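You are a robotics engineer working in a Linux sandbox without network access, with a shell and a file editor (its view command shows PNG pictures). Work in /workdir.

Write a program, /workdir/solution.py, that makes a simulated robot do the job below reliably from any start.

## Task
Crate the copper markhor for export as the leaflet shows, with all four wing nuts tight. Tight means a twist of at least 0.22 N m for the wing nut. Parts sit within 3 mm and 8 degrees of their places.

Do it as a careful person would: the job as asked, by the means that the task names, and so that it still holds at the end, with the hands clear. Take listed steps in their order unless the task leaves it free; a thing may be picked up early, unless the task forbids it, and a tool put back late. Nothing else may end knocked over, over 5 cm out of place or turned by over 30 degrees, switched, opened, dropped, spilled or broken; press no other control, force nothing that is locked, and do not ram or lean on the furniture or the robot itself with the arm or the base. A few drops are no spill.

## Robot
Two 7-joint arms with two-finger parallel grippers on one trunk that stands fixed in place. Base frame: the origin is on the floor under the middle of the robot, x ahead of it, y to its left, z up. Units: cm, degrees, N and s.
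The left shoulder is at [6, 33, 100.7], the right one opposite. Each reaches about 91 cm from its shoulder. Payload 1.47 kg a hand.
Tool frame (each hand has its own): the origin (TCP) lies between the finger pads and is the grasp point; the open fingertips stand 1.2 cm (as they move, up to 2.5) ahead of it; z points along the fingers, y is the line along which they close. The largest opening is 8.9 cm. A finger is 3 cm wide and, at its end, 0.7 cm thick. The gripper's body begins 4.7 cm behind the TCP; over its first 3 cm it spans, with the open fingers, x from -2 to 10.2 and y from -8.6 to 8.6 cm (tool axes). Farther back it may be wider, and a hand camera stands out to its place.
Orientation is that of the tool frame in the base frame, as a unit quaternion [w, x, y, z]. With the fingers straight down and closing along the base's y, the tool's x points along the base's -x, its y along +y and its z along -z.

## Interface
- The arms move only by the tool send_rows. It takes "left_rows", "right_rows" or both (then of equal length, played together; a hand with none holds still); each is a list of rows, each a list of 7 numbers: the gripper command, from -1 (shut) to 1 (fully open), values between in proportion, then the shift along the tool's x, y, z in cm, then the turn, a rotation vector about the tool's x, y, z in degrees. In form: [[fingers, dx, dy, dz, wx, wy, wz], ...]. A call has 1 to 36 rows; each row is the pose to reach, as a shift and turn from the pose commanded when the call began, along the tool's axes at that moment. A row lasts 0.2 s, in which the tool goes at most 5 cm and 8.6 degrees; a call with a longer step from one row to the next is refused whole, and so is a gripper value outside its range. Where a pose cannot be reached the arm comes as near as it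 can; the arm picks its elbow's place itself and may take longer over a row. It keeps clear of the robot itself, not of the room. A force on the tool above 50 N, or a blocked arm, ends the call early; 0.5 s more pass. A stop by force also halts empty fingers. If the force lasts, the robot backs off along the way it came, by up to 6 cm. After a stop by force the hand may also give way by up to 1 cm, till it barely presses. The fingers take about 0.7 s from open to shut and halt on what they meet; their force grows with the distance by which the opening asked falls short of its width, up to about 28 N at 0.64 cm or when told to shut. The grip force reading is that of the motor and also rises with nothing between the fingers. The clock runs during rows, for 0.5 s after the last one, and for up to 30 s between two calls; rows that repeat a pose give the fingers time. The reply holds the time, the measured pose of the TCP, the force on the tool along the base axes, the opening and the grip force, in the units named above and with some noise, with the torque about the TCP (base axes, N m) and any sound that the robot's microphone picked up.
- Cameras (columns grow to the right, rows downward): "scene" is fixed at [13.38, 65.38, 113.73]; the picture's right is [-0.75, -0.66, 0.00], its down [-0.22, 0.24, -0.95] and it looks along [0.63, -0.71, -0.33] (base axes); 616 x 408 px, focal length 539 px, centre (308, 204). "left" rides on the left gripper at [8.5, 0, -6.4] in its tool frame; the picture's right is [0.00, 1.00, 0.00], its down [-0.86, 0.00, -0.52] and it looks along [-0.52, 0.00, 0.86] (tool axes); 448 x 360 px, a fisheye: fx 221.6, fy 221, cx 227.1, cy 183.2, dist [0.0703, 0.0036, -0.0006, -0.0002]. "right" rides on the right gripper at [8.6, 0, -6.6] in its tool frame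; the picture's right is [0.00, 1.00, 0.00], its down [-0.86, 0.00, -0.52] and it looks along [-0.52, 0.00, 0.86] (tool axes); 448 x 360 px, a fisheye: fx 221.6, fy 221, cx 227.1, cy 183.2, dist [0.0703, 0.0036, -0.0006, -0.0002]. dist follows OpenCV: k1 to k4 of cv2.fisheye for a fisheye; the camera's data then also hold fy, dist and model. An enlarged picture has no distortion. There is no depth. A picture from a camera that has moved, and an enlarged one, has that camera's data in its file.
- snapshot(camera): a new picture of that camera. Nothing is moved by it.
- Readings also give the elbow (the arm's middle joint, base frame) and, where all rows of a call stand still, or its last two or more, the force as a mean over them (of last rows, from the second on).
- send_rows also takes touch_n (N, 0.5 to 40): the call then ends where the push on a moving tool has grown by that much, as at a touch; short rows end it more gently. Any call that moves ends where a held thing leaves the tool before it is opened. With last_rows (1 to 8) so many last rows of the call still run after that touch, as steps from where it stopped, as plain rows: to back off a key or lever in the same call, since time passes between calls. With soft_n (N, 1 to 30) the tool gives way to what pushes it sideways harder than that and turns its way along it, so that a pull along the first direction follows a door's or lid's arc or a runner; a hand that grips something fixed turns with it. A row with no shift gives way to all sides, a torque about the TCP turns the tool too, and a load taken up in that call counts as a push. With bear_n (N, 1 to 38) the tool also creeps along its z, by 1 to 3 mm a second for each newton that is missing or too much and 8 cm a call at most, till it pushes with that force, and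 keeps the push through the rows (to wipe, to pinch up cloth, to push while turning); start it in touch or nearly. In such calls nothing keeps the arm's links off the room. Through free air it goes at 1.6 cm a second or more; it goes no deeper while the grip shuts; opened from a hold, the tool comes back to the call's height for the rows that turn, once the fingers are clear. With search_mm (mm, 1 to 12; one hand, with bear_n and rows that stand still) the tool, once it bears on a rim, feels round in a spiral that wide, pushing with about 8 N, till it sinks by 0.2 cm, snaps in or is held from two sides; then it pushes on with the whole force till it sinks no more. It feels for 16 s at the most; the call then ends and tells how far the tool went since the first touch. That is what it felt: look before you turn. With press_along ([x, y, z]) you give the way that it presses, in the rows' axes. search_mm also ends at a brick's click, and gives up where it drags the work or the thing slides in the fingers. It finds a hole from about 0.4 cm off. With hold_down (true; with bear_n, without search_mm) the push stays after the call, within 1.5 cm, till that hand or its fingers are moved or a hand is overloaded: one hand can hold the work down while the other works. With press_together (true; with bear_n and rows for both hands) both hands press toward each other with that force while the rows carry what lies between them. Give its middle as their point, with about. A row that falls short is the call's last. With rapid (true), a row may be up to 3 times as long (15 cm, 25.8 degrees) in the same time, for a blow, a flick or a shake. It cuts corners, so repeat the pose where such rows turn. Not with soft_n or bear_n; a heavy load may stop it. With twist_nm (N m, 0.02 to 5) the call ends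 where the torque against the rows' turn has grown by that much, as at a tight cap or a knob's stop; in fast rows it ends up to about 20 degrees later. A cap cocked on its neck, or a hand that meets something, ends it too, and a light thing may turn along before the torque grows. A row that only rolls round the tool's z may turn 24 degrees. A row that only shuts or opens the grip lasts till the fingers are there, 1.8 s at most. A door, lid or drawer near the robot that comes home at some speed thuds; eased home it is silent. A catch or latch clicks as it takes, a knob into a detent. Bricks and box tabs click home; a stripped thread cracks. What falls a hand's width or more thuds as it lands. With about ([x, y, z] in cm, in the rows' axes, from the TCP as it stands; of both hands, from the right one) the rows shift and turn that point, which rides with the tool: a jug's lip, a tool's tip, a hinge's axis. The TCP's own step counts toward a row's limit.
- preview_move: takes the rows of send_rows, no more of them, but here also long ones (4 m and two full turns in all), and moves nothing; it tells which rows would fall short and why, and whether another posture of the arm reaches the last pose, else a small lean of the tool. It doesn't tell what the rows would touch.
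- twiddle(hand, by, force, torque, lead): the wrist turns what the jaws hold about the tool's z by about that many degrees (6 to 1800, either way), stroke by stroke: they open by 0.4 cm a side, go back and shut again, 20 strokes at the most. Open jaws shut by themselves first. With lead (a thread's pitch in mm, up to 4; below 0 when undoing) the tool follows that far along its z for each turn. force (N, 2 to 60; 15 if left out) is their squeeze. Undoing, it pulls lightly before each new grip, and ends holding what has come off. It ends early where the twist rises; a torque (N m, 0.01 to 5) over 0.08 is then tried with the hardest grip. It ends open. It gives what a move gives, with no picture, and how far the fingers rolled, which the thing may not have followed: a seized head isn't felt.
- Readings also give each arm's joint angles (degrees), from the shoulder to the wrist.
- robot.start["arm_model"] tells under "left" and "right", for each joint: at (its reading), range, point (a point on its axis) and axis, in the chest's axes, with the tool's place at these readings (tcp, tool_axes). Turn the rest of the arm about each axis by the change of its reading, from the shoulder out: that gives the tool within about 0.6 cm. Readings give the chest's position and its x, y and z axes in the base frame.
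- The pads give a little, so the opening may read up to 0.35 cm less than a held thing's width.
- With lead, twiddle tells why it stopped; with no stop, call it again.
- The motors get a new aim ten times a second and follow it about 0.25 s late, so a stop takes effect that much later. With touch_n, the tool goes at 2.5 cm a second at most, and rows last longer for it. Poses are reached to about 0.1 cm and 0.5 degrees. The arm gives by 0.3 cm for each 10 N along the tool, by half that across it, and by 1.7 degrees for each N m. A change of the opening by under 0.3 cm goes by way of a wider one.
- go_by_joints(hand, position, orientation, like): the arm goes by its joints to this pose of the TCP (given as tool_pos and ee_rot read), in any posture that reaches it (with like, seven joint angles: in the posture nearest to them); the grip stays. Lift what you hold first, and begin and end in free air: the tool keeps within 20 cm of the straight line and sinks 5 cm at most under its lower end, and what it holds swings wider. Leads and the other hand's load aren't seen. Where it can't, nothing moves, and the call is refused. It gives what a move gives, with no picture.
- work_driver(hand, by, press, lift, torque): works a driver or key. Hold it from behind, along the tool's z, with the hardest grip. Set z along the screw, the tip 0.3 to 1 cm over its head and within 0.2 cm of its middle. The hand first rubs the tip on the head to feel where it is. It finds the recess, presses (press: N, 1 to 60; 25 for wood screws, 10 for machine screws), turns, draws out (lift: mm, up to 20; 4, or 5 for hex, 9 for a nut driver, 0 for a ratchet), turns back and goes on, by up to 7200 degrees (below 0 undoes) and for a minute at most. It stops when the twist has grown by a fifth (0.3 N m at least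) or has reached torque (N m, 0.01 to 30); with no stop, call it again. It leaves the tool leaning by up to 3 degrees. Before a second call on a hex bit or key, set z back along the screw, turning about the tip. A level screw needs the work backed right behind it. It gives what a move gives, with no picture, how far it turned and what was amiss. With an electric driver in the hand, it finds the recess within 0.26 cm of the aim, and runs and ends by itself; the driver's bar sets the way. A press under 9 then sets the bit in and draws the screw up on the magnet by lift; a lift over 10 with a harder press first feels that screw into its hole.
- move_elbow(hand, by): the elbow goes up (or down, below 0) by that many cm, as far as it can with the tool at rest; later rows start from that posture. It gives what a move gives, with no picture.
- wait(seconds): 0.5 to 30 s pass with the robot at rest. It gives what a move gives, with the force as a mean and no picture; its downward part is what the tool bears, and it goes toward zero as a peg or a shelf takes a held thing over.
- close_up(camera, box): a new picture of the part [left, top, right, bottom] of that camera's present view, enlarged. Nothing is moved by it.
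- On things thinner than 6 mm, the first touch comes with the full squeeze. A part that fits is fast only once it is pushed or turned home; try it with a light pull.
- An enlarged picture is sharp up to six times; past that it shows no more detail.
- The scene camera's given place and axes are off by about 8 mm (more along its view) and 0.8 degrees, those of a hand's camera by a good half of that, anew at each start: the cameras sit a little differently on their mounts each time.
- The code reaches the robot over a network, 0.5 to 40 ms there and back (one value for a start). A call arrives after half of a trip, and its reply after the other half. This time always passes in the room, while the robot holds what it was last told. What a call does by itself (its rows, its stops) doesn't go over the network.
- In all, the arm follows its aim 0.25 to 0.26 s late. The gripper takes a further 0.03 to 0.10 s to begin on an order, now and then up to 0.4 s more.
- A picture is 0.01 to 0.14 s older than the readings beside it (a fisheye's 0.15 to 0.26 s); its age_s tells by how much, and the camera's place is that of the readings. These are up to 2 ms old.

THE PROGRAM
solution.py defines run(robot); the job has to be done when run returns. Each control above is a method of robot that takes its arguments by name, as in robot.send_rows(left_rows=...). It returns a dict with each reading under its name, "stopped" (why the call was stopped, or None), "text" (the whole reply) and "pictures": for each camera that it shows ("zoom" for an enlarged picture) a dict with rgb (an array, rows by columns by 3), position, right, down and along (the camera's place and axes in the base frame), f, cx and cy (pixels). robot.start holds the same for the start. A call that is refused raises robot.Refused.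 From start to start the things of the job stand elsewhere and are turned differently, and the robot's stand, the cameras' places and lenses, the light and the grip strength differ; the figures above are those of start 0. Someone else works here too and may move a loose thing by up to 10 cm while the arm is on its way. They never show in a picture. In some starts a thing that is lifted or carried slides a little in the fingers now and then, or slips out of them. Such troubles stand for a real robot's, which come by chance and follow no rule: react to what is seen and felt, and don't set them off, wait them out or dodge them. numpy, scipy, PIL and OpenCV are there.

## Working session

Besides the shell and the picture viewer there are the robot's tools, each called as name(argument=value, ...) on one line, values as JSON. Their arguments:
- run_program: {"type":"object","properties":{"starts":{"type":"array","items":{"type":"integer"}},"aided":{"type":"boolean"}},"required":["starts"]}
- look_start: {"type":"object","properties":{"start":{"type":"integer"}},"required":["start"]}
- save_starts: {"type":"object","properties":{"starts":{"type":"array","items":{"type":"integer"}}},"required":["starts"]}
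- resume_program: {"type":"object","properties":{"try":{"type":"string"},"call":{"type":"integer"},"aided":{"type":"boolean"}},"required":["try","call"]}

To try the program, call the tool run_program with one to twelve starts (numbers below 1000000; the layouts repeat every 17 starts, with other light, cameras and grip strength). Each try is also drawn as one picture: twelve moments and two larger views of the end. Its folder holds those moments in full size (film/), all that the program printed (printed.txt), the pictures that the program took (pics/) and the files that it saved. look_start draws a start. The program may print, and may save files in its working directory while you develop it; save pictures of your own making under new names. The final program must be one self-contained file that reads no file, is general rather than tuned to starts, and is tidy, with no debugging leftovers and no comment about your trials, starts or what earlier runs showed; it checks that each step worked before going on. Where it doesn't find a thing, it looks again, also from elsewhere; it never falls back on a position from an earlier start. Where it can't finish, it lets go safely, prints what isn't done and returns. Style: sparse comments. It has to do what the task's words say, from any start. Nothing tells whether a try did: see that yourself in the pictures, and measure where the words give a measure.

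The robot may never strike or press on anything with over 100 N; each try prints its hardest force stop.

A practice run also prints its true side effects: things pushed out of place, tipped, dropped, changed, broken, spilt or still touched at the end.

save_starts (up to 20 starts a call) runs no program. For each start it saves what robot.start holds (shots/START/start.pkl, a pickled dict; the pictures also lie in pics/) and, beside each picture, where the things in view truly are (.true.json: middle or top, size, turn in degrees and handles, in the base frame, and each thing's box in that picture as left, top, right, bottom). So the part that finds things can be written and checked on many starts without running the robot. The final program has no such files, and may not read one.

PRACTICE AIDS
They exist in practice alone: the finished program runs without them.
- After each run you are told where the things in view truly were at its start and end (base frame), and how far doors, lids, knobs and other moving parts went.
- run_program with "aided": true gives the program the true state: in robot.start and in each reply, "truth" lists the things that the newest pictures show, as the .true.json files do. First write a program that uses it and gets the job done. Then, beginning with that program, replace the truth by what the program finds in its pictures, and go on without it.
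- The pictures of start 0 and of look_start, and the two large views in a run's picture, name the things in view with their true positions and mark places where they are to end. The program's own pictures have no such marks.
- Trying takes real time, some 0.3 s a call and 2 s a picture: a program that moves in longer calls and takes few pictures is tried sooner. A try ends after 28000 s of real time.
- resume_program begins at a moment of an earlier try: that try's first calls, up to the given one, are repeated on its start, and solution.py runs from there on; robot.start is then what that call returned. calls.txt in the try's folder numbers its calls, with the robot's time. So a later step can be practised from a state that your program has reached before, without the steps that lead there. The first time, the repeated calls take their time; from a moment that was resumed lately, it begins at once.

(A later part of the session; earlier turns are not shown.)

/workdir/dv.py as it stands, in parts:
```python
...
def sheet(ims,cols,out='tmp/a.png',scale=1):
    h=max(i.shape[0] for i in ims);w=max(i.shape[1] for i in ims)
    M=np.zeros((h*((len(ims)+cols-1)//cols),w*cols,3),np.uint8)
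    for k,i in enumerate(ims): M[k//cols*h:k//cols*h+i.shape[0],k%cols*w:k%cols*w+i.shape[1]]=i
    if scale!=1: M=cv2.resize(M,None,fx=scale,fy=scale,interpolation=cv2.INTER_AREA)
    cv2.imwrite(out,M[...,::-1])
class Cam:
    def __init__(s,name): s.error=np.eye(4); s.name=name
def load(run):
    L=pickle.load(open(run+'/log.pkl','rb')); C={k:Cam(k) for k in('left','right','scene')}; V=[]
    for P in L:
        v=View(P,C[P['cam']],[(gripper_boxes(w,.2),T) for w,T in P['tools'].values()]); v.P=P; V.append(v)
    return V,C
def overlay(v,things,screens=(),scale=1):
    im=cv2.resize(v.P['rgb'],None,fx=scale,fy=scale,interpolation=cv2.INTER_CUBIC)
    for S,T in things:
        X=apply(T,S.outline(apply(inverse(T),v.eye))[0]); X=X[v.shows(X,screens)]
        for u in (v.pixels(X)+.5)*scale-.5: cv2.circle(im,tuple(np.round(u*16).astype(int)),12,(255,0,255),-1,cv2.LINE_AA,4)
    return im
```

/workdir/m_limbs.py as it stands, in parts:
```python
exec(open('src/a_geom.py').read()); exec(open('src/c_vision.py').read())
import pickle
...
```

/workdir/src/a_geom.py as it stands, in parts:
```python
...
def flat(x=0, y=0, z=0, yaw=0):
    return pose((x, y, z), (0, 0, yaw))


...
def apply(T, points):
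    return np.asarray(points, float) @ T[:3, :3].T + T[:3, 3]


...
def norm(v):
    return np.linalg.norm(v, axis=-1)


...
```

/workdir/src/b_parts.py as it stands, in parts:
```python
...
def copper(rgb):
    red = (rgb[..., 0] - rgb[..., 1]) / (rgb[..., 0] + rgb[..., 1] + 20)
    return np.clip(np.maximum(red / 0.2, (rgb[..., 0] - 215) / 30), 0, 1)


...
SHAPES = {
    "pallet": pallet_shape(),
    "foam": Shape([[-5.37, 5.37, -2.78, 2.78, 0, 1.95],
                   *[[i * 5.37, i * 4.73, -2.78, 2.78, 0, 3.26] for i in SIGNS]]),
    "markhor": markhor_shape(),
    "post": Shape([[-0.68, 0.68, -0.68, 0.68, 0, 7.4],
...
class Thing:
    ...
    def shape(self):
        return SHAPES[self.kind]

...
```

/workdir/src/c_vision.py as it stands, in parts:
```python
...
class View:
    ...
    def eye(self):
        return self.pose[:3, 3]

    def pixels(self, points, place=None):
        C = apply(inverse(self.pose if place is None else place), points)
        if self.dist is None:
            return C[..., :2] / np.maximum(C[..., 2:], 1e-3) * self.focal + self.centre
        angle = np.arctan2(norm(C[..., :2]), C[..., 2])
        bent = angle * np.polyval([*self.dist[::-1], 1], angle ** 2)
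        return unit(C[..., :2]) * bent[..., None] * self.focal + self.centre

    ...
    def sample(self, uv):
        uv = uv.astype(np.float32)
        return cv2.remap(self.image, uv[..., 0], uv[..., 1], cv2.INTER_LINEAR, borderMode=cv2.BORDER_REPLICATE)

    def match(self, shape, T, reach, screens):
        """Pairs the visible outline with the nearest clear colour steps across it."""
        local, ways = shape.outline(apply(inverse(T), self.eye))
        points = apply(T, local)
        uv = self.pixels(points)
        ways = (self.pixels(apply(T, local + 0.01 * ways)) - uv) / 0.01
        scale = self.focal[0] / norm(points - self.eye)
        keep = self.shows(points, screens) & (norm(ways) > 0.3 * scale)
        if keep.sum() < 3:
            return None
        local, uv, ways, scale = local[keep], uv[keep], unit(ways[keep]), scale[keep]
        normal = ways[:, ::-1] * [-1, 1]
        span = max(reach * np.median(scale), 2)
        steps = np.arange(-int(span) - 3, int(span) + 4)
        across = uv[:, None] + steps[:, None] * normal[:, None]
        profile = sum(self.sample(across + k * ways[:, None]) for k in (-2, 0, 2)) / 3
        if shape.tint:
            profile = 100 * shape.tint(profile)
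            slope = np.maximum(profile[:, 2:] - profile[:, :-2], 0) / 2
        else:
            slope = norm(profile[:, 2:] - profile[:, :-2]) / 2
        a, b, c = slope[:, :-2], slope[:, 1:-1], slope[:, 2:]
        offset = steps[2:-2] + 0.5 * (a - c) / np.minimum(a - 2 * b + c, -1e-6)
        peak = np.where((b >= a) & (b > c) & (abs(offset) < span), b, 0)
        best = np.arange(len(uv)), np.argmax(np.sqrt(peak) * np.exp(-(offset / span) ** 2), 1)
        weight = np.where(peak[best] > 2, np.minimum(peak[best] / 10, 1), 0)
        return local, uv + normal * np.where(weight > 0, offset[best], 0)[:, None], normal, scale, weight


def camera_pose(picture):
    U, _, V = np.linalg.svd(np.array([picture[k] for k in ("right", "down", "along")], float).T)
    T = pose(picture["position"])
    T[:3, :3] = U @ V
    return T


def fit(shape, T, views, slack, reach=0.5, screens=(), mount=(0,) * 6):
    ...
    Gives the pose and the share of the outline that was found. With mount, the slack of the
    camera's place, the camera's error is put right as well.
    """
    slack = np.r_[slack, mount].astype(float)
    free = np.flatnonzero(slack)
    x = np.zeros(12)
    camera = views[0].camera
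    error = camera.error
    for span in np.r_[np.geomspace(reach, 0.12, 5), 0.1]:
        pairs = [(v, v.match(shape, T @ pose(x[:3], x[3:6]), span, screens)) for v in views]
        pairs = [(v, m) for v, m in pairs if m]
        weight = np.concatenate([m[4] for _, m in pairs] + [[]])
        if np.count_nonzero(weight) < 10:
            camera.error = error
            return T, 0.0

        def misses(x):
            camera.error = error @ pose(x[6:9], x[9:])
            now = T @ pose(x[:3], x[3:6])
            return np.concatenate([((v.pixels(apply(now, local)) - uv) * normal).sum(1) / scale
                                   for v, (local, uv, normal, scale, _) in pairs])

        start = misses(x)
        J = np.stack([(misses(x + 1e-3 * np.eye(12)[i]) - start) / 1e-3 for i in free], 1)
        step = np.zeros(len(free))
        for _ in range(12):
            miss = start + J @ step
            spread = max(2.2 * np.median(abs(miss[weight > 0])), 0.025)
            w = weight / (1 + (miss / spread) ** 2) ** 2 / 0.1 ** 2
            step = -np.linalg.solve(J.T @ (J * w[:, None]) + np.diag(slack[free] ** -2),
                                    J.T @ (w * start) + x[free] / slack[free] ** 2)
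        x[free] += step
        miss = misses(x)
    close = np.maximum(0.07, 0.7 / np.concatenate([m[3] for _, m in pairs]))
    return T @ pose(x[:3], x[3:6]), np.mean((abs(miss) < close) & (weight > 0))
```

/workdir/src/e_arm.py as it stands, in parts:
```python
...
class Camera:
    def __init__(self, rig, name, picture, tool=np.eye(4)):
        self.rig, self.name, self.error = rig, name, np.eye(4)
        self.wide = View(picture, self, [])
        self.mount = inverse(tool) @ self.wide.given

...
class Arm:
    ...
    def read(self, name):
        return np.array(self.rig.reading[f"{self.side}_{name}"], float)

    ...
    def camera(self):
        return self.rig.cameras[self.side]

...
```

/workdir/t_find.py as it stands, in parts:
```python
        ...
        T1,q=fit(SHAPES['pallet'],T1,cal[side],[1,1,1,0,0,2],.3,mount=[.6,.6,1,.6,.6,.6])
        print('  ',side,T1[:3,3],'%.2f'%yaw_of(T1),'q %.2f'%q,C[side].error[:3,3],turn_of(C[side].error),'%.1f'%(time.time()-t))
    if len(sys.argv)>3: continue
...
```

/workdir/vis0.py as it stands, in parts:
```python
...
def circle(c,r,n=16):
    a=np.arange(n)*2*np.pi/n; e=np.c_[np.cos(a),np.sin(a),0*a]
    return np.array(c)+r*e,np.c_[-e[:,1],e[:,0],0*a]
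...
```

```bash
cd /workdir && python3 - <<'E'
s=open('src/c_vision.py').read()
s=s.replace("""        return cv2.remap(self.image, uv[..., 0], uv[..., 1], cv2.INTER_LINEAR, borderMode=cv2.BORDER_REPLICATE)
""","""        rgb = cv2.remap(self.image, uv[..., 0], uv[..., 1], cv2.INTER_LINEAR, borderMode=cv2.BORDER_REPLICATE)
        return rgb * self.camera.gain
""")
s=s.replace("""        peak = np.where((b >= a) & (b > c) & (abs(offset) < span), b, 0)
        best = np.arange(len(uv)), np.argmax(np.sqrt(peak) * np.exp(-(offset / span) ** 2), 1)
""","""        peak = np.where((b >= a) & (b > c) & (abs(offset) < span), b, 0)
        expected = 0
        if reach > 0.2:
            expected, span = best_shift(b / (b + 8), uv, normal, span)[:, None], max(span / 4, 2)
        peak *= abs(offset - expected) < span
        best = np.arange(len(uv)), np.argmax(np.sqrt(peak) * np.exp(-((offset - expected) / span) ** 2), 1)
""")
s=s.replace('''def camera_pose(''','''def best_shift(strength, uv, normal, span):
    """The slide and turn in the picture that lays most of the outline on edges, as offsets across it."""
    arm = (uv - uv.mean(0))[:, ::-1] * [-1, 1]
    modes = np.c_[normal, (arm * normal).sum(1) / norm(arm).max()]
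    slides = np.linspace(-span, span, 2 * min(int(span), 10) + 1)
    motions = np.array(list(itertools.product(slides, slides, np.linspace(-0.6, 0.6, 7) * span)))
    strength = cv2.blur(strength, (int(span / 10) | 1, 1))
    middle = strength.shape[1] // 2
    some = np.arange(0, len(uv), len(uv) // 200 + 1)
    index = np.clip(np.rint(motions @ modes[some].T).astype(int) + middle, 0, 2 * middle)
    votes = strength[some, index].mean(1) * (1 - 0.05 * (norm(motions) / span) ** 2)
    return modes @ motions[votes.argmax()]


def camera_pose(''')
s=s.replace("for span in np.r_[np.geomspace(reach, 0.12, 5), 0.1]:","for span in [reach, *(r for r in (0.6, 0.3) if r < reach), 0.16, 0.12, 0.1]:")
open('src/c_vision.py','w').write(s)
s=open('src/b_parts.py').read()
s=s.replace("""    red = (rgb[..., 0] - rgb[..., 1]) / (rgb[..., 0] + rgb[..., 1] + 20)
    return np.clip(np.maximum(red / 0.2, (rgb[..., 0] - 215) / 30), 0, 1)""","""    red = (rgb[..., 0] - rgb[..., 1]) / (rgb[..., 0] + rgb[..., 1] + 20)
    return np.clip(np.maximum((red - 0.02) / 0.18, (rgb[..., 0] + rgb[..., 2] - 370) / 40), 0, 1)""")
open('src/b_parts.py','w').write(s)
s=open('src/e_arm.py').read()
s=s.replace("self.rig, self.name, self.error = rig, name, np.eye(4)","self.rig, self.name, self.error, self.gain = rig, name, np.eye(4), np.ones(3, np.float32)")
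open('src/e_arm.py','w').write(s)
s=open('dv.py').read().replace("s.name=name","s.name=name; s.gain=np.ones(3,np.float32)"); open('dv.py','w').write(s)
s=open('t_find.py').read()
s=s.replace("        print('  ',side,","        col=np.median(cal[side][0].sample(cal[side][0].pixels(apply(T1,np.dstack([*np.mgrid[-4:5,-6:7],np.full((9,13),2)])))).reshape(-1,3),0); C[side].gain=(np.array([185,158,98])/col).astype(np.float32)\n        print('  ',side,col,")
open('t_find.py','w').write(s)
E
(python3 t_find.py 0 6 c > tmp/o1 &  python3 t_find.py 6 11 c > tmp/o2; wait; cat tmp/o1 tmp/o2)
```

```text
runs/010_start3 pallet 0.4 [76.2 -4.8 74. ] 0.0 2.7
   right [146.12 127.12  81.67] [75.45 -4.97 74.01] -0.01 q 0.92 [-0.18  0.47  0.02] [ 0.   -0.03  0.15] 4.1
   left [170.91 146.65  96.89] [75.42 -4.84 74.08] -0.18 q 0.63 [ 0.14 -0.15  0.18] [-0.35 -0.35  0.05] 5.2
runs/011_start17 pallet 0.38 [75.8 -5.2 74. ] 0.0 2.6
   right [165.43 133.25  82.1 ] [75.56 -4.99 73.64] -0.66 q 0.60 [0.17 0.17 0.71] [ 0.35 -0.66  0.83] 3.9
   left [171.73 144.76  90.1 ] [75.4  -5.03 73.83] 0.27 q 0.59 [-0.47  0.32  0.39] [ 0.25  0.66 -0.05] 5.1
runs/011_start18 pallet 0.43 [75.4 -4.6 74. ] 0.0 2.8
   right [254.35 216.68 143.81] [75.5  -5.06 74.04] 0.36 q 0.91 [ 0.3  -0.25 -0.17] [ 0.04 -0.2  -0.51] 3.8
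   left [148.8  126.64  79.15] [75.48 -4.91 74.18] 0.11 q 0.91 [ 0.44  0.72 -0.38] [-0.39  0.35 -0.07] 4.9
runs/011_start21 pallet 0.4 [76.  -5.4 74. ] 0.0 2.6
   right [158.55 134.68  84.94] [75.53 -4.99 74.07] 0.22 q 0.92 [-0.29  0.07  0.26] [-0.5  -0.26 -0.26] 3.3
   left [160.58 138.47  86.15] [75.37 -5.01 74.16] 0.32 q 0.92 [ 0.58 -0.27 -0.3 ] [0.13 0.63 0.45] 4.3
runs/011_start23 pallet 0.47 [75.2 -5.2 74. ] 0.0 2.3
   right [138.   118.31  77.59] [75.37 -5.01 74.04] 0.21 q 0.92 [-0.34 -0.29  0.02] [ 0.15 -0.14 -0.22] 3.3
   left [133.17 112.31  73.15] [75.52 -4.87 73.75] 0.02 q 0.60 [-0.29 -0.34  0.38] [-0.19  0.56  0.12] 4.5
runs/011_start24 pallet 0.44 [76.  -4.6 74. ] -1.818181818181813 2.6
   right [174.84 141.9   86.03] [75.54 -4.94 74.03] 0.08 q 0.92 [-0.08  0.43  0.08] [-0.04  0.19  0.32] 3.4
   left [160.88 140.82  88.67] [75.52 -5.12 72.88] -0.10 q 0.60 [ 0.22 -0.32  1.23] [-0.2   0.57  0.43] 4.0
runs/011_start26 pallet 0.48 [75.2 -5.  74. ] 0.0 2.7
   right [169.9  142.32  95.38] [75.49 -4.98 74.09] 0.15 q 0.93 [ 0.08 -0.06  0.38] [ 0.29 -0.24 -0.12] 3.9
   left [153.73 136.99  93.13] [75.7  -5.03 73.72] 0.62 q 0.55 [-0.28  0.1   0.65] [-0.33  0.5  -0.19] 5.0
runs/011_start27 pallet 0.38 [75.4 -5.4 74. ] 0.0 2.6
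   right [152.17 126.03  79.61] [75.53 -4.95 73.52] -0.14 q 0.55 [0.31 0.39 0.58] [ 0.75 -1.77  0.58] 3.9
   left [167.87 139.24  87.97] [75.53 -5.13 74.11] 0.10 q 0.93 [ 0.3  -0.01 -0.41] [ 0.46 -0.05  0.57] 5.0
runs/011_start30 pallet 0.52 [75.8 -4.8 74. ] 0.0 2.8
   right [173.11 143.14  86.25] [75.38 -5.1  73.88] -0.87 q 0.59 [0.42 0.69 0.09] [ 0.83 -0.56  0.44] 4.0
   left [153.73 129.97  78.9 ] [75.59 -5.07 74.16] -0.02 q 0.92 [-0.18  0.01  0.24] [-0.08  0.06  0.29] 5.0
runs/011_start32 pallet 0.37 [76.2 -4.2 74. ] 0.0 2.1
   right [205.57 176.24 111.55] [75.49 -4.93 74.08] 0.19 q 0.91 [ 0.22  0.45 -0.12] [-0.08  0.22 -0.1 ] 3.2
   left [194.63 169.04 108.84] [75.5  -5.03 74.15] 0.26 q 0.90 [0.42 0.35 0.11] [ 0.3   0.09 -0.07] 4.3
runs/011_start33 pallet 0.4 [75.4 -5.  74. ] 0.0 2.7
   right [166.17 143.79  96.6 ] [75.57 -4.98 73.6 ] -1.44 q 0.58 [-0.08 -0.22  0.34] [ 0.06 -0.28  1.82] 3.9
   left [165.62 133.44  83.55] [75.44 -5.03 74.12] -0.10 q 0.92 [-0.26  0.14 -0.01] [0.04 0.23 0.03] 5.1
```

```bash
cd /workdir && python3 - <<'E'
s=open('src/c_vision.py').read()
s=s.replace("""        for _ in range(12):
            miss = start + J @ step
            spread = max(2.2 * np.median(abs(miss[weight > 0])), 0.025)
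""","""        for k in range(12):
            miss = start + J @ step
            spread = max(2.2 * np.median(abs(miss[weight > 0])), 0.025, 2 * span * 0.6 ** k)
""")
open('src/c_vision.py','w').write(s)
E
(python3 t_find.py 0 6 c > tmp/o1 &  python3 t_find.py 6 11 c > tmp/o2; wait; cat tmp/o1 tmp/o2 | grep -v pallet)
python3 - <<'E'
from dv import *
V,C=load('runs/011_start17'); cal=[v for v in V if v.P['tag']=='cal' and v.camera.name=='right']; ims=[]
T=flat(75.8,-5.2,74)
for v in cal:
    im=overlay(v,[(SHAPES['pallet'],T)]); m=v.match(SHAPES['pallet'],T,1.2,[])
    for u in m[1][m[4]>0]: cv2.circle(im,tuple(np.round(u*16).astype(int)),12,(0,255,0),-1,cv2.LINE_AA,4)
    ims.append(im)
sheet(ims,4,scale=.9)
E
```

```text
   right [146.12 127.12  81.67] [75.45 -4.97 74.01] -0.01 q 0.92 [-0.18  0.47  0.02] [ 0.   -0.03  0.15] 4.0
   left [170.9  146.66  96.89] [75.42 -4.84 74.08] -0.18 q 0.63 [ 0.13 -0.15  0.18] [-0.35 -0.34  0.05] 4.9
   right [165.43 133.25  82.1 ] [75.56 -4.99 73.64] -0.67 q 0.60 [0.17 0.17 0.71] [ 0.36 -0.66  0.84] 3.0
   left [171.73 144.76  90.09] [75.4  -5.03 73.83] 0.28 q 0.59 [-0.47  0.33  0.39] [ 0.26  0.67 -0.06] 4.0
   right [254.35 216.68 143.81] [75.5  -5.06 74.04] 0.36 q 0.91 [ 0.3  -0.25 -0.17] [ 0.04 -0.2  -0.51] 4.0
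   left [148.8  126.64  79.15] [75.48 -4.91 74.18] 0.11 q 0.91 [ 0.44  0.72 -0.38] [-0.39  0.36 -0.07] 5.2
   right [158.55 134.68  84.94] [75.53 -4.99 74.07] 0.22 q 0.92 [-0.29  0.07  0.26] [-0.5  -0.26 -0.26] 4.0
   left [160.58 138.47  86.15] [75.37 -5.01 74.16] 0.32 q 0.92 [ 0.58 -0.27 -0.3 ] [0.13 0.63 0.44] 5.0
   right [138.05 118.31  77.59] [75.37 -5.01 74.04] 0.21 q 0.92 [-0.34 -0.29  0.02] [ 0.15 -0.14 -0.22] 4.2
   left [133.17 112.31  73.15] [75.52 -4.87 73.75] 0.02 q 0.60 [-0.3  -0.34  0.38] [-0.19  0.56  0.12] 5.0
   right [174.84 141.9   86.03] [75.54 -4.94 74.03] 0.08 q 0.92 [-0.08  0.43  0.08] [-0.04  0.18  0.32] 3.7
   left [160.83 140.77  88.65] [75.53 -5.13 72.87] -0.13 q 0.60 [ 0.22 -0.34  1.24] [-0.24  0.59  0.45] 4.4
   right [169.16 142.65  95.05] [75.53 -4.94 73.69] -0.16 q 0.59 [ 0.43 -0.01  0.45] [ 0.51 -1.16  0.19] 3.9
   left [153.73 136.99  93.13] [75.7  -5.03 73.71] 0.66 q 0.55 [-0.28  0.11  0.65] [-0.32  0.51 -0.22] 5.0
   right [152.17 126.03  79.61] [75.53 -4.95 73.52] -0.12 q 0.56 [0.3  0.39 0.59] [ 0.74 -1.76  0.57] 3.5
   left [167.87 139.24  87.97] [75.53 -5.13 74.11] 0.10 q 0.93 [ 0.3  -0.01 -0.41] [ 0.46 -0.05  0.57] 4.1
   right [173.29 143.22  86.24] [75.38 -5.11 73.89] -0.87 q 0.60 [0.4  0.67 0.06] [ 0.77 -0.52  0.45] 3.4
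   left [153.73 129.97  78.9 ] [75.59 -5.07 74.16] -0.02 q 0.92 [-0.18  0.01  0.24] [-0.08  0.06  0.29] 4.5
   right [205.57 176.24 111.55] [75.49 -4.93 74.08] 0.19 q 0.91 [ 0.22  0.45 -0.12] [-0.08  0.22 -0.1 ] 3.1
   left [194.64 169.07 108.89] [75.5  -5.03 74.15] 0.25 q 0.90 [0.4  0.36 0.11] [ 0.31  0.13 -0.06] 4.2
   right [166.11 143.64  96.58] [75.57 -4.98 73.61] -1.45 q 0.59 [-0.1  -0.22  0.33] [ 0.06 -0.25  1.83] 4.1
   left [165.62 133.44  83.55] [75.44 -5.03 74.12] -0.10 q 0.92 [-0.26  0.14 -0.01] [0.04 0.23 0.03] 5.2
```

View /workdir/tmp/a.png

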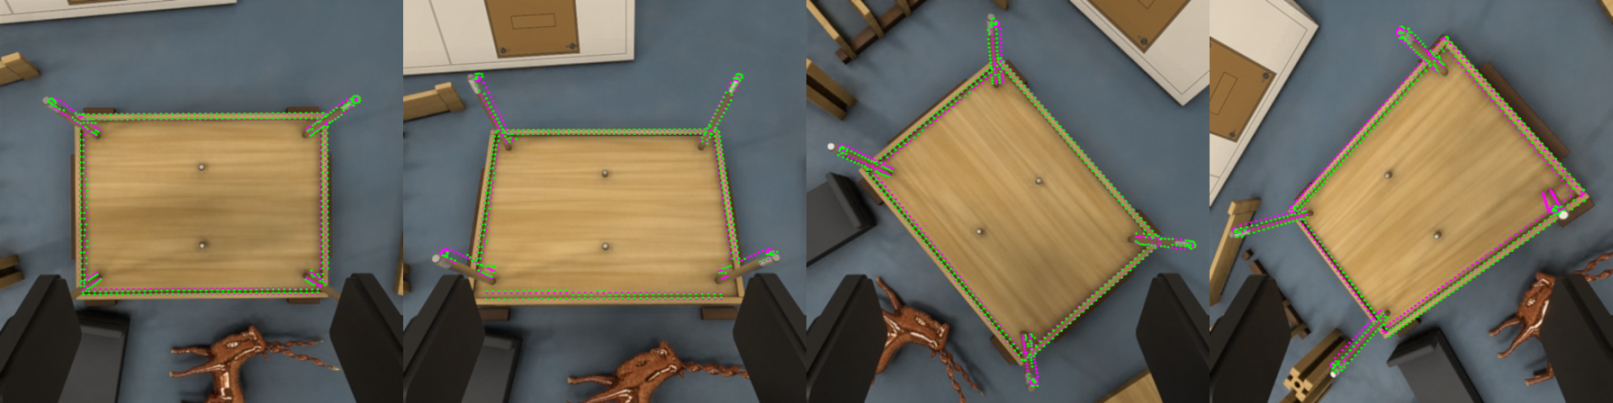

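```bash
cd /workdir && python3 - <<'E'
s=open('src/c_vision.py').read()
a=s.index('def best_shift'); b=s.index('def camera_pose')
s=s[:a]+'''def best_shift(strength, uv, normal, span):
    """The slide, turn and growth in the picture that lays most of the outline on edges, as offsets across it."""
    arm = uv - uv.mean(0)
    arm /= norm(arm).max()
    modes = np.c_[normal, (arm[:, ::-1] * [-1, 1] * normal).sum(1), (arm * normal).sum(1)]
    slides, turns = np.linspace(-span, span, 2 * min(int(span), 9) + 1), np.linspace(-0.6, 0.6, 7) * span
    motions = np.stack(np.meshgrid(slides, slides, turns, turns), -1).reshape(-1, 4).astype(np.float32)
    strength = cv2.blur(strength, (int(span / 8) | 1, 1))
    middle = strength.shape[1] // 2
    some = np.arange(0, len(uv), len(uv) // 150 + 1)
    index = np.clip((motions @ modes[some].T.astype(np.float32) + (middle + 0.5)).astype(np.int32), 0, 2 * middle)
    votes = strength[some, index].mean(1) * (1 - 0.05 * (norm(motions) / span) ** 2)
    return modes @ motions[votes.argmax()]


'''+s[b:]
s=s.replace("b / (b + 8)","b / (b + 12)")
open('src/c_vision.py','w').write(s)
E
(python3 t_find.py 0 6 c > tmp/o1 &  python3 t_find.py 6 11 c > tmp/o2; wait; cat tmp/o1 tmp/o2 | grep -v pallet | cut -c1-9,32-)
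```

```text
   right  [75.45 -4.97 74.01] -0.01 q 0.92 [-0.18  0.47  0.02] [ 0.   -0.03  0.15] 4.7
   left [[75.57 -5.08 74.12] -0.19 q 0.90 [ 0.16 -0.12  0.73] [-0.32 -0.4   0.06] 6.2
   right  [75.51 -5.03 74.08] 0.07 q 0.93 [-0.19  0.07  0.65] [-0.01  0.31  0.12] 4.7
   left [[75.35 -5.   74.21] -0.07 q 0.92 [-0.15  0.3   0.32] [ 0.12 -0.17  0.28] 6.5
   right  [75.5  -5.06 74.04] 0.36 q 0.91 [ 0.3  -0.25 -0.17] [ 0.04 -0.2  -0.51] 4.4
   left [[75.48 -4.91 74.18] 0.11 q 0.91 [ 0.44  0.72 -0.38] [-0.39  0.36 -0.07] 6.3
   right  [75.53 -4.99 74.07] 0.21 q 0.92 [-0.29  0.07  0.26] [-0.5  -0.26 -0.26] 4.8
   left [[75.37 -5.01 74.16] 0.33 q 0.92 [ 0.58 -0.27 -0.3 ] [0.13 0.63 0.44] 6.5
   right  [75.37 -5.01 74.04] 0.21 q 0.92 [-0.34 -0.29  0.02] [ 0.15 -0.14 -0.22] 4.8
   left [[75.48 -4.86 74.1 ] 0.08 q 0.93 [ 0.1  -0.34  0.3 ] [-0.26 -0.36  0.09] 6.1
   right  [75.54 -4.94 74.03] 0.07 q 0.92 [-0.08  0.43  0.08] [-0.04  0.19  0.33] 3.2
   left [[75.5  -5.09 74.08] 0.12 q 0.93 [ 0.27 -0.07  1.17] [0.39 0.36 0.26] 4.2
   right  [75.49 -4.98 74.09] 0.12 q 0.93 [ 0.07 -0.06  0.38] [ 0.3  -0.22 -0.09] 4.8
   left [[75.63 -4.99 74.18] 0.18 q 0.91 [0.08 0.06 0.58] [-0.56 -0.46  0.24] 6.5
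   right  [75.46 -4.98 73.98] -0.05 q 0.92 [-0.18  0.32  0.58] [ 0.45 -0.54  0.5 ] 4.3
   left [[75.53 -5.13 74.11] 0.10 q 0.93 [ 0.3  -0.01 -0.41] [ 0.46 -0.05  0.57] 6.3
   right  [75.46 -4.97 74.09] -0.03 q 0.92 [0.14 0.39 0.36] [ 0.17  0.01 -0.35] 4.4
   left [[75.59 -5.07 74.16] -0.02 q 0.92 [-0.18  0.01  0.24] [-0.08  0.06  0.29] 6.2
   right  [75.49 -4.93 74.08] 0.19 q 0.91 [ 0.22  0.45 -0.12] [-0.08  0.22 -0.1 ] 4.5
   left [[75.5  -5.03 74.15] 0.26 q 0.90 [0.42 0.35 0.11] [ 0.3   0.09 -0.08] 6.2
   right  [75.53 -5.   73.99] -0.36 q 0.90 [-0.03 -0.2   0.52] [-0.11  0.03  0.5 ] 3.8
   left [[75.44 -5.03 74.12] -0.10 q 0.92 [-0.26  0.14 -0.01] [0.04 0.24 0.03] 5.6
```

```bash
cd /workdir && (python3 t_find.py 0 6 > tmp/o1 &  python3 t_find.py 6 11 > tmp/o2; wait; cat tmp/o1 tmp/o2 > tmp/o; for k in 'long slat' post foam markhor lid 'wing nut'; do grep "  $k" tmp/o | cut -c1-140; done)
```

```text
   long slat 0.69/0.60/0.13 0.58/0.68/0.23 0.56/0.65/0.16 0.56/0.66/0.12 0.40/0.47/(60,30) 0.40/0.45/(63,30) 0.39/0.39/(67,31) 5.3s
   long slat 0.74/0.76/0.14 0.74/0.83/0.13 0.73/0.74/0.18 0.72/0.68/0.13 0.46/0.55/(59,30) 0.43/0.59/(66,31) 0.43/0.39/(63,31) 4.7s
   long slat 0.74/0.75/0.13 0.73/0.81/0.16 0.72/0.80/0.09 0.70/0.66/0.14 0.43/0.41/(60,32) 0.42/0.61/(67,29) 0.42/0.48/(63,29) 5.1s
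   long slat 0.78/0.77/0.17 0.68/0.81/0.16 0.66/0.70/0.23 0.56/0.77/0.23 0.54/0.42/(63,28) 0.45/0.52/(59,31) 0.44/0.49/(66,31) 4.8s
   long slat 0.81/0.63/0.13 0.71/0.68/0.17 0.69/0.74/0.08 0.68/0.73/0.17 0.45/0.50/(59,31) 0.44/0.39/(63,32) 0.43/0.57/(66,30) 5.1s
   long slat 0.77/0.80/0.02 0.74/0.86/0.05 0.74/0.83/0.09 0.72/0.73/0.08 0.45/0.36/(63,28) 0.44/0.49/(60,33) 0.43/0.47/(66,31) 3.3s
   long slat 0.69/0.54/0.16 0.69/0.57/0.12 0.63/0.69/0.15 0.58/0.58/0.11 0.39/0.49/(67,31) 0.39/0.38/(60,31) 0.39/0.48/(63,30) 5.2s
   long slat 0.76/0.78/0.07 0.74/0.82/0.16 0.73/0.85/0.04 0.67/0.75/0.11 0.44/0.52/(60,30) 0.43/0.50/(67,31) 0.43/0.36/(63,30) 4.6s
   long slat 0.80/0.91/0.12 0.80/0.82/0.17 0.69/0.74/0.08 0.65/0.85/0.07 0.45/0.46/(63,30) 0.44/0.46/(60,31) 0.43/0.53/(74,6) 4.6s
   long slat 0.75/0.56/0.07 0.70/0.43/0.41 0.65/0.67/0.14 0.64/0.64/0.09 0.42/0.41/(63,30) 0.41/0.47/(66,31) 0.41/0.50/(59,30) 3.8s
   long slat 0.74/0.83/0.07 0.72/0.69/0.07 0.71/0.78/0.17 0.66/0.71/0.12 0.44/0.56/(60,31) 0.44/0.39/(63,31) 0.43/0.54/(66,30) 4.4s
   post 0.52/0.62/0.18 0.48/0.71/0.05 0.46/0.61/0.16 0.43/0.63/0.21 0.18/0.34/(57,20) 0.18/0.33/1.15 0.17/0.24/(63,27) 1.6s
   post 0.62/0.70/0.16 0.59/0.74/0.11 0.57/0.69/0.07 0.57/0.72/0.15 0.20/0.55/0.90 0.19/0.44/1.22 0.18/0.28/(95,22) 2.2s
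   post 0.58/0.68/0.08 0.57/0.66/0.09 0.57/0.73/0.09 0.51/0.67/0.17 0.23/0.36/(97,22) 0.21/0.29/(98,23) 0.20/0.25/(90,17) 1.8s
   post 0.58/0.65/0.10 0.55/0.85/0.06 0.53/0.75/0.09 0.52/0.72/0.08 0.21/0.38/(69,10) 0.17/0.29/(62,27) 0.16/0.24/(98,17) 1.7s
   post 0.60/0.73/0.20 0.56/0.71/0.14 0.53/0.79/0.17 0.52/0.75/0.15 0.25/0.46/(54,14) 0.24/0.41/1.24 0.22/0.48/(70,20) 2.1s
   post 0.62/0.68/0.09 0.60/0.71/0.09 0.58/0.71/0.03 0.52/0.72/0.12 0.24/0.36/1.21 0.22/0.43/1.09 0.21/0.30/1.42 1.2s
   post 0.52/0.54/0.21 0.49/0.58/0.10 0.47/0.71/0.20 0.46/0.74/0.22 0.24/0.51/1.21 0.21/0.52/1.33 0.19/0.19/(80,18) 2.1s
   post 0.55/0.76/0.12 0.54/0.68/0.13 0.53/0.73/0.02 0.51/0.85/0.11 0.22/0.38/(72,10) 0.22/0.42/1.49 0.21/0.40/1.36 1.9s
   post 0.63/0.70/0.08 0.61/0.83/0.10 0.54/0.71/0.14 0.48/0.76/0.18 0.24/0.51/(54,19) 0.21/0.37/1.06 0.18/0.24/(83,29) 1.7s
   post 0.52/0.68/0.09 0.51/0.66/0.02 0.49/0.61/0.06 0.40/0.64/0.06 0.21/0.17/(93,16) 0.20/0.22/(91,33) 0.19/0.24/(98,42) 2.0s
   post 0.59/0.66/0.05 0.59/0.69/0.05 0.57/0.89/0.09 0.57/0.69/0.08 0.19/0.36/(58,12) 0.18/0.66/0.90 0.17/0.32/1.29 1.8s
   foam 0.44/0.57/0.11 0.23/0.33/(62,-1) 2.3s
   foam 0.46/0.63/0.15 0.23/0.22/(62,-1) 2.3s
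   foam 0.40/0.53/0.21 0.23/0.30/(62,-2) 2.4s
   foam 0.43/0.59/0.15 0.21/0.21/(58,3) 2.2s
   foam 0.49/0.70/0.25 0.20/0.23/(62,-0) 2.1s
   foam 0.51/0.69/0.20 0.20/0.30/(57,-3) 1.6s
   foam 0.47/0.66/0.13 0.26/0.22/(62,-3) 2.3s
   foam 0.44/0.61/0.09 0.21/0.19/(62,1) 2.3s
   foam 0.49/0.69/0.06 0.25/0.21/(62,-1) 2.0s
   foam 0.38/0.60/0.12 0.24/0.31/(63,13) 2.0s
   foam 0.43/0.56/0.32 0.20/0.29/(58,0) 2.2s
   markhor 0.65/0.62/0.15 0.42/0.06/(60,-2) 3.7s
   markhor 0.61/0.64/0.18 0.42/0.06/(60,-3) 3.8s
   markhor 0.65/0.50/0.31 0.42/0.07/(60,-6) 4.2s
   markhor 0.63/0.61/0.21 0.40/0.08/(57,-4) 3.6s
   markhor 0.64/0.64/0.09 0.41/0.08/(59,-6) 4.0s
   markhor 0.66/0.62/0.16 0.42/0.09/(61,-5) 3.0s
   markhor 0.63/0.68/0.13 0.40/0.08/(57,-4) 4.1s
   markhor 0.62/0.56/0.15 0.41/0.08/(57,-4) 3.8s
   markhor 0.68/0.69/0.11 0.41/0.09/(59,-7) 3.8s
   markhor 0.65/0.58/0.08 0.42/0.07/(59,-6) 3.8s
   markhor 0.62/0.55/0.21 0.40/0.08/(57,-0) 3.7s
   lid 0.59/0.74/0.14 0.09/0.24/(86,-20) 7.0s
   lid 0.57/0.87/0.09 0.13/0.31/(75,-25) 7.6s
   lid 0.57/0.71/0.15 0.10/0.23/(80,-23) 8.2s
   lid 0.57/0.82/0.15 0.14/0.28/(75,-22) 7.2s
   lid 0.62/0.81/0.21 0.16/0.31/(74,-26) 7.4s
   lid 0.57/0.83/0.15 0.14/0.31/(77,-24) 6.3s
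   lid 0.59/0.85/0.07 0.10/0.24/(83,-23) 8.0s
   lid 0.60/0.68/0.18 0.10/0.24/(81,-25) 8.1s
   lid 0.62/0.81/0.11 0.12/0.28/(80,-27) 6.9s
   lid 0.48/0.85/0.16 0.09/0.27/(73,-21) 7.8s
   lid 0.54/0.69/0.18 0.10/0.24/(72,-27) 7.8s
   wing nut 0.39/0.44/0.27 0.32/0.42/(58,-30) 0.29/0.46/(67,-31) 0.23/0.52/(64,-42) 0.21/0.31/(78,-28) 0.20/0.31/(78,-27) 0.20/0.31/(79,-39)
   wing nut 0.48/0.44/0.34 0.45/0.52/(56,-28) 0.37/0.53/(57,-34) 0.33/0.42/(61,-38) 0.19/0.27/(74,-18) 0.18/0.42/1.18 0.18/0.27/(70,-17) 2.7
   wing nut 0.39/0.49/0.41 0.29/0.55/(55,-36) 0.28/0.30/(48,-22) 0.28/0.51/(61,-36) 0.26/0.26/(48,-23) 0.25/0.47/(60,-31) 0.25/0.21/(48,-20)
   wing nut 0.47/0.50/0.31 0.41/0.49/(55,-33) 0.39/0.42/(62,-28) 0.32/0.58/(57,-39) 0.20/0.29/(74,-18) 0.19/0.26/(70,-17) 0.18/0.32/(49,-23)
   wing nut 0.54/0.47/(52,-26) 0.48/0.50/0.17 0.41/0.48/(59,-34) 0.31/0.56/(60,-47) 0.19/0.27/(73,-18) 0.19/0.43/(61,-17) 0.19/0.36/(51,-25)
   wing nut 0.56/0.48/0.30 0.47/0.51/(54,-33) 0.44/0.47/(64,-35) 0.41/0.49/(59,-31) 0.19/0.45/(60,-18) 0.18/0.30/(74,-18) 0.18/0.32/(53,-25)
   wing nut 0.54/0.48/0.25 0.49/0.57/(53,-32) 0.43/0.49/(58,-33) 0.37/0.51/(62,-36) 0.24/0.41/(61,-16) 0.21/0.31/(74,-18) 0.20/0.32/(69,-17)
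   wing nut 0.43/0.47/0.24 0.41/0.49/(54,-37) 0.33/0.43/(61,-29) 0.27/0.48/(61,-45) 0.19/0.28/(49,-23) 0.18/0.29/(48,-24) 0.18/0.31/(74,-18)
   wing nut 0.58/0.52/0.18 0.47/0.51/(74,-21) 0.45/0.57/(63,-33) 0.33/0.52/(62,-46) 0.25/0.23/(49,-24) 0.22/0.33/(62,-48) 0.21/0.32/(71,-30)
   wing nut 0.33/0.43/(62,-30) 0.32/0.42/0.32 0.31/0.49/(55,-30) 0.18/0.51/(62,-47) 0.17/0.29/(69,-17) 0.16/0.23/(74,-18) 0.16/0.38/(60,-19)
   wing nut 0.43/0.42/0.21 0.42/0.46/(55,-27) 0.32/0.39/(55,-32) 0.26/0.49/(62,-42) 0.20/0.30/(74,-18) 0.20/0.27/(50,-23) 0.18/0.28/(70,-17)
```

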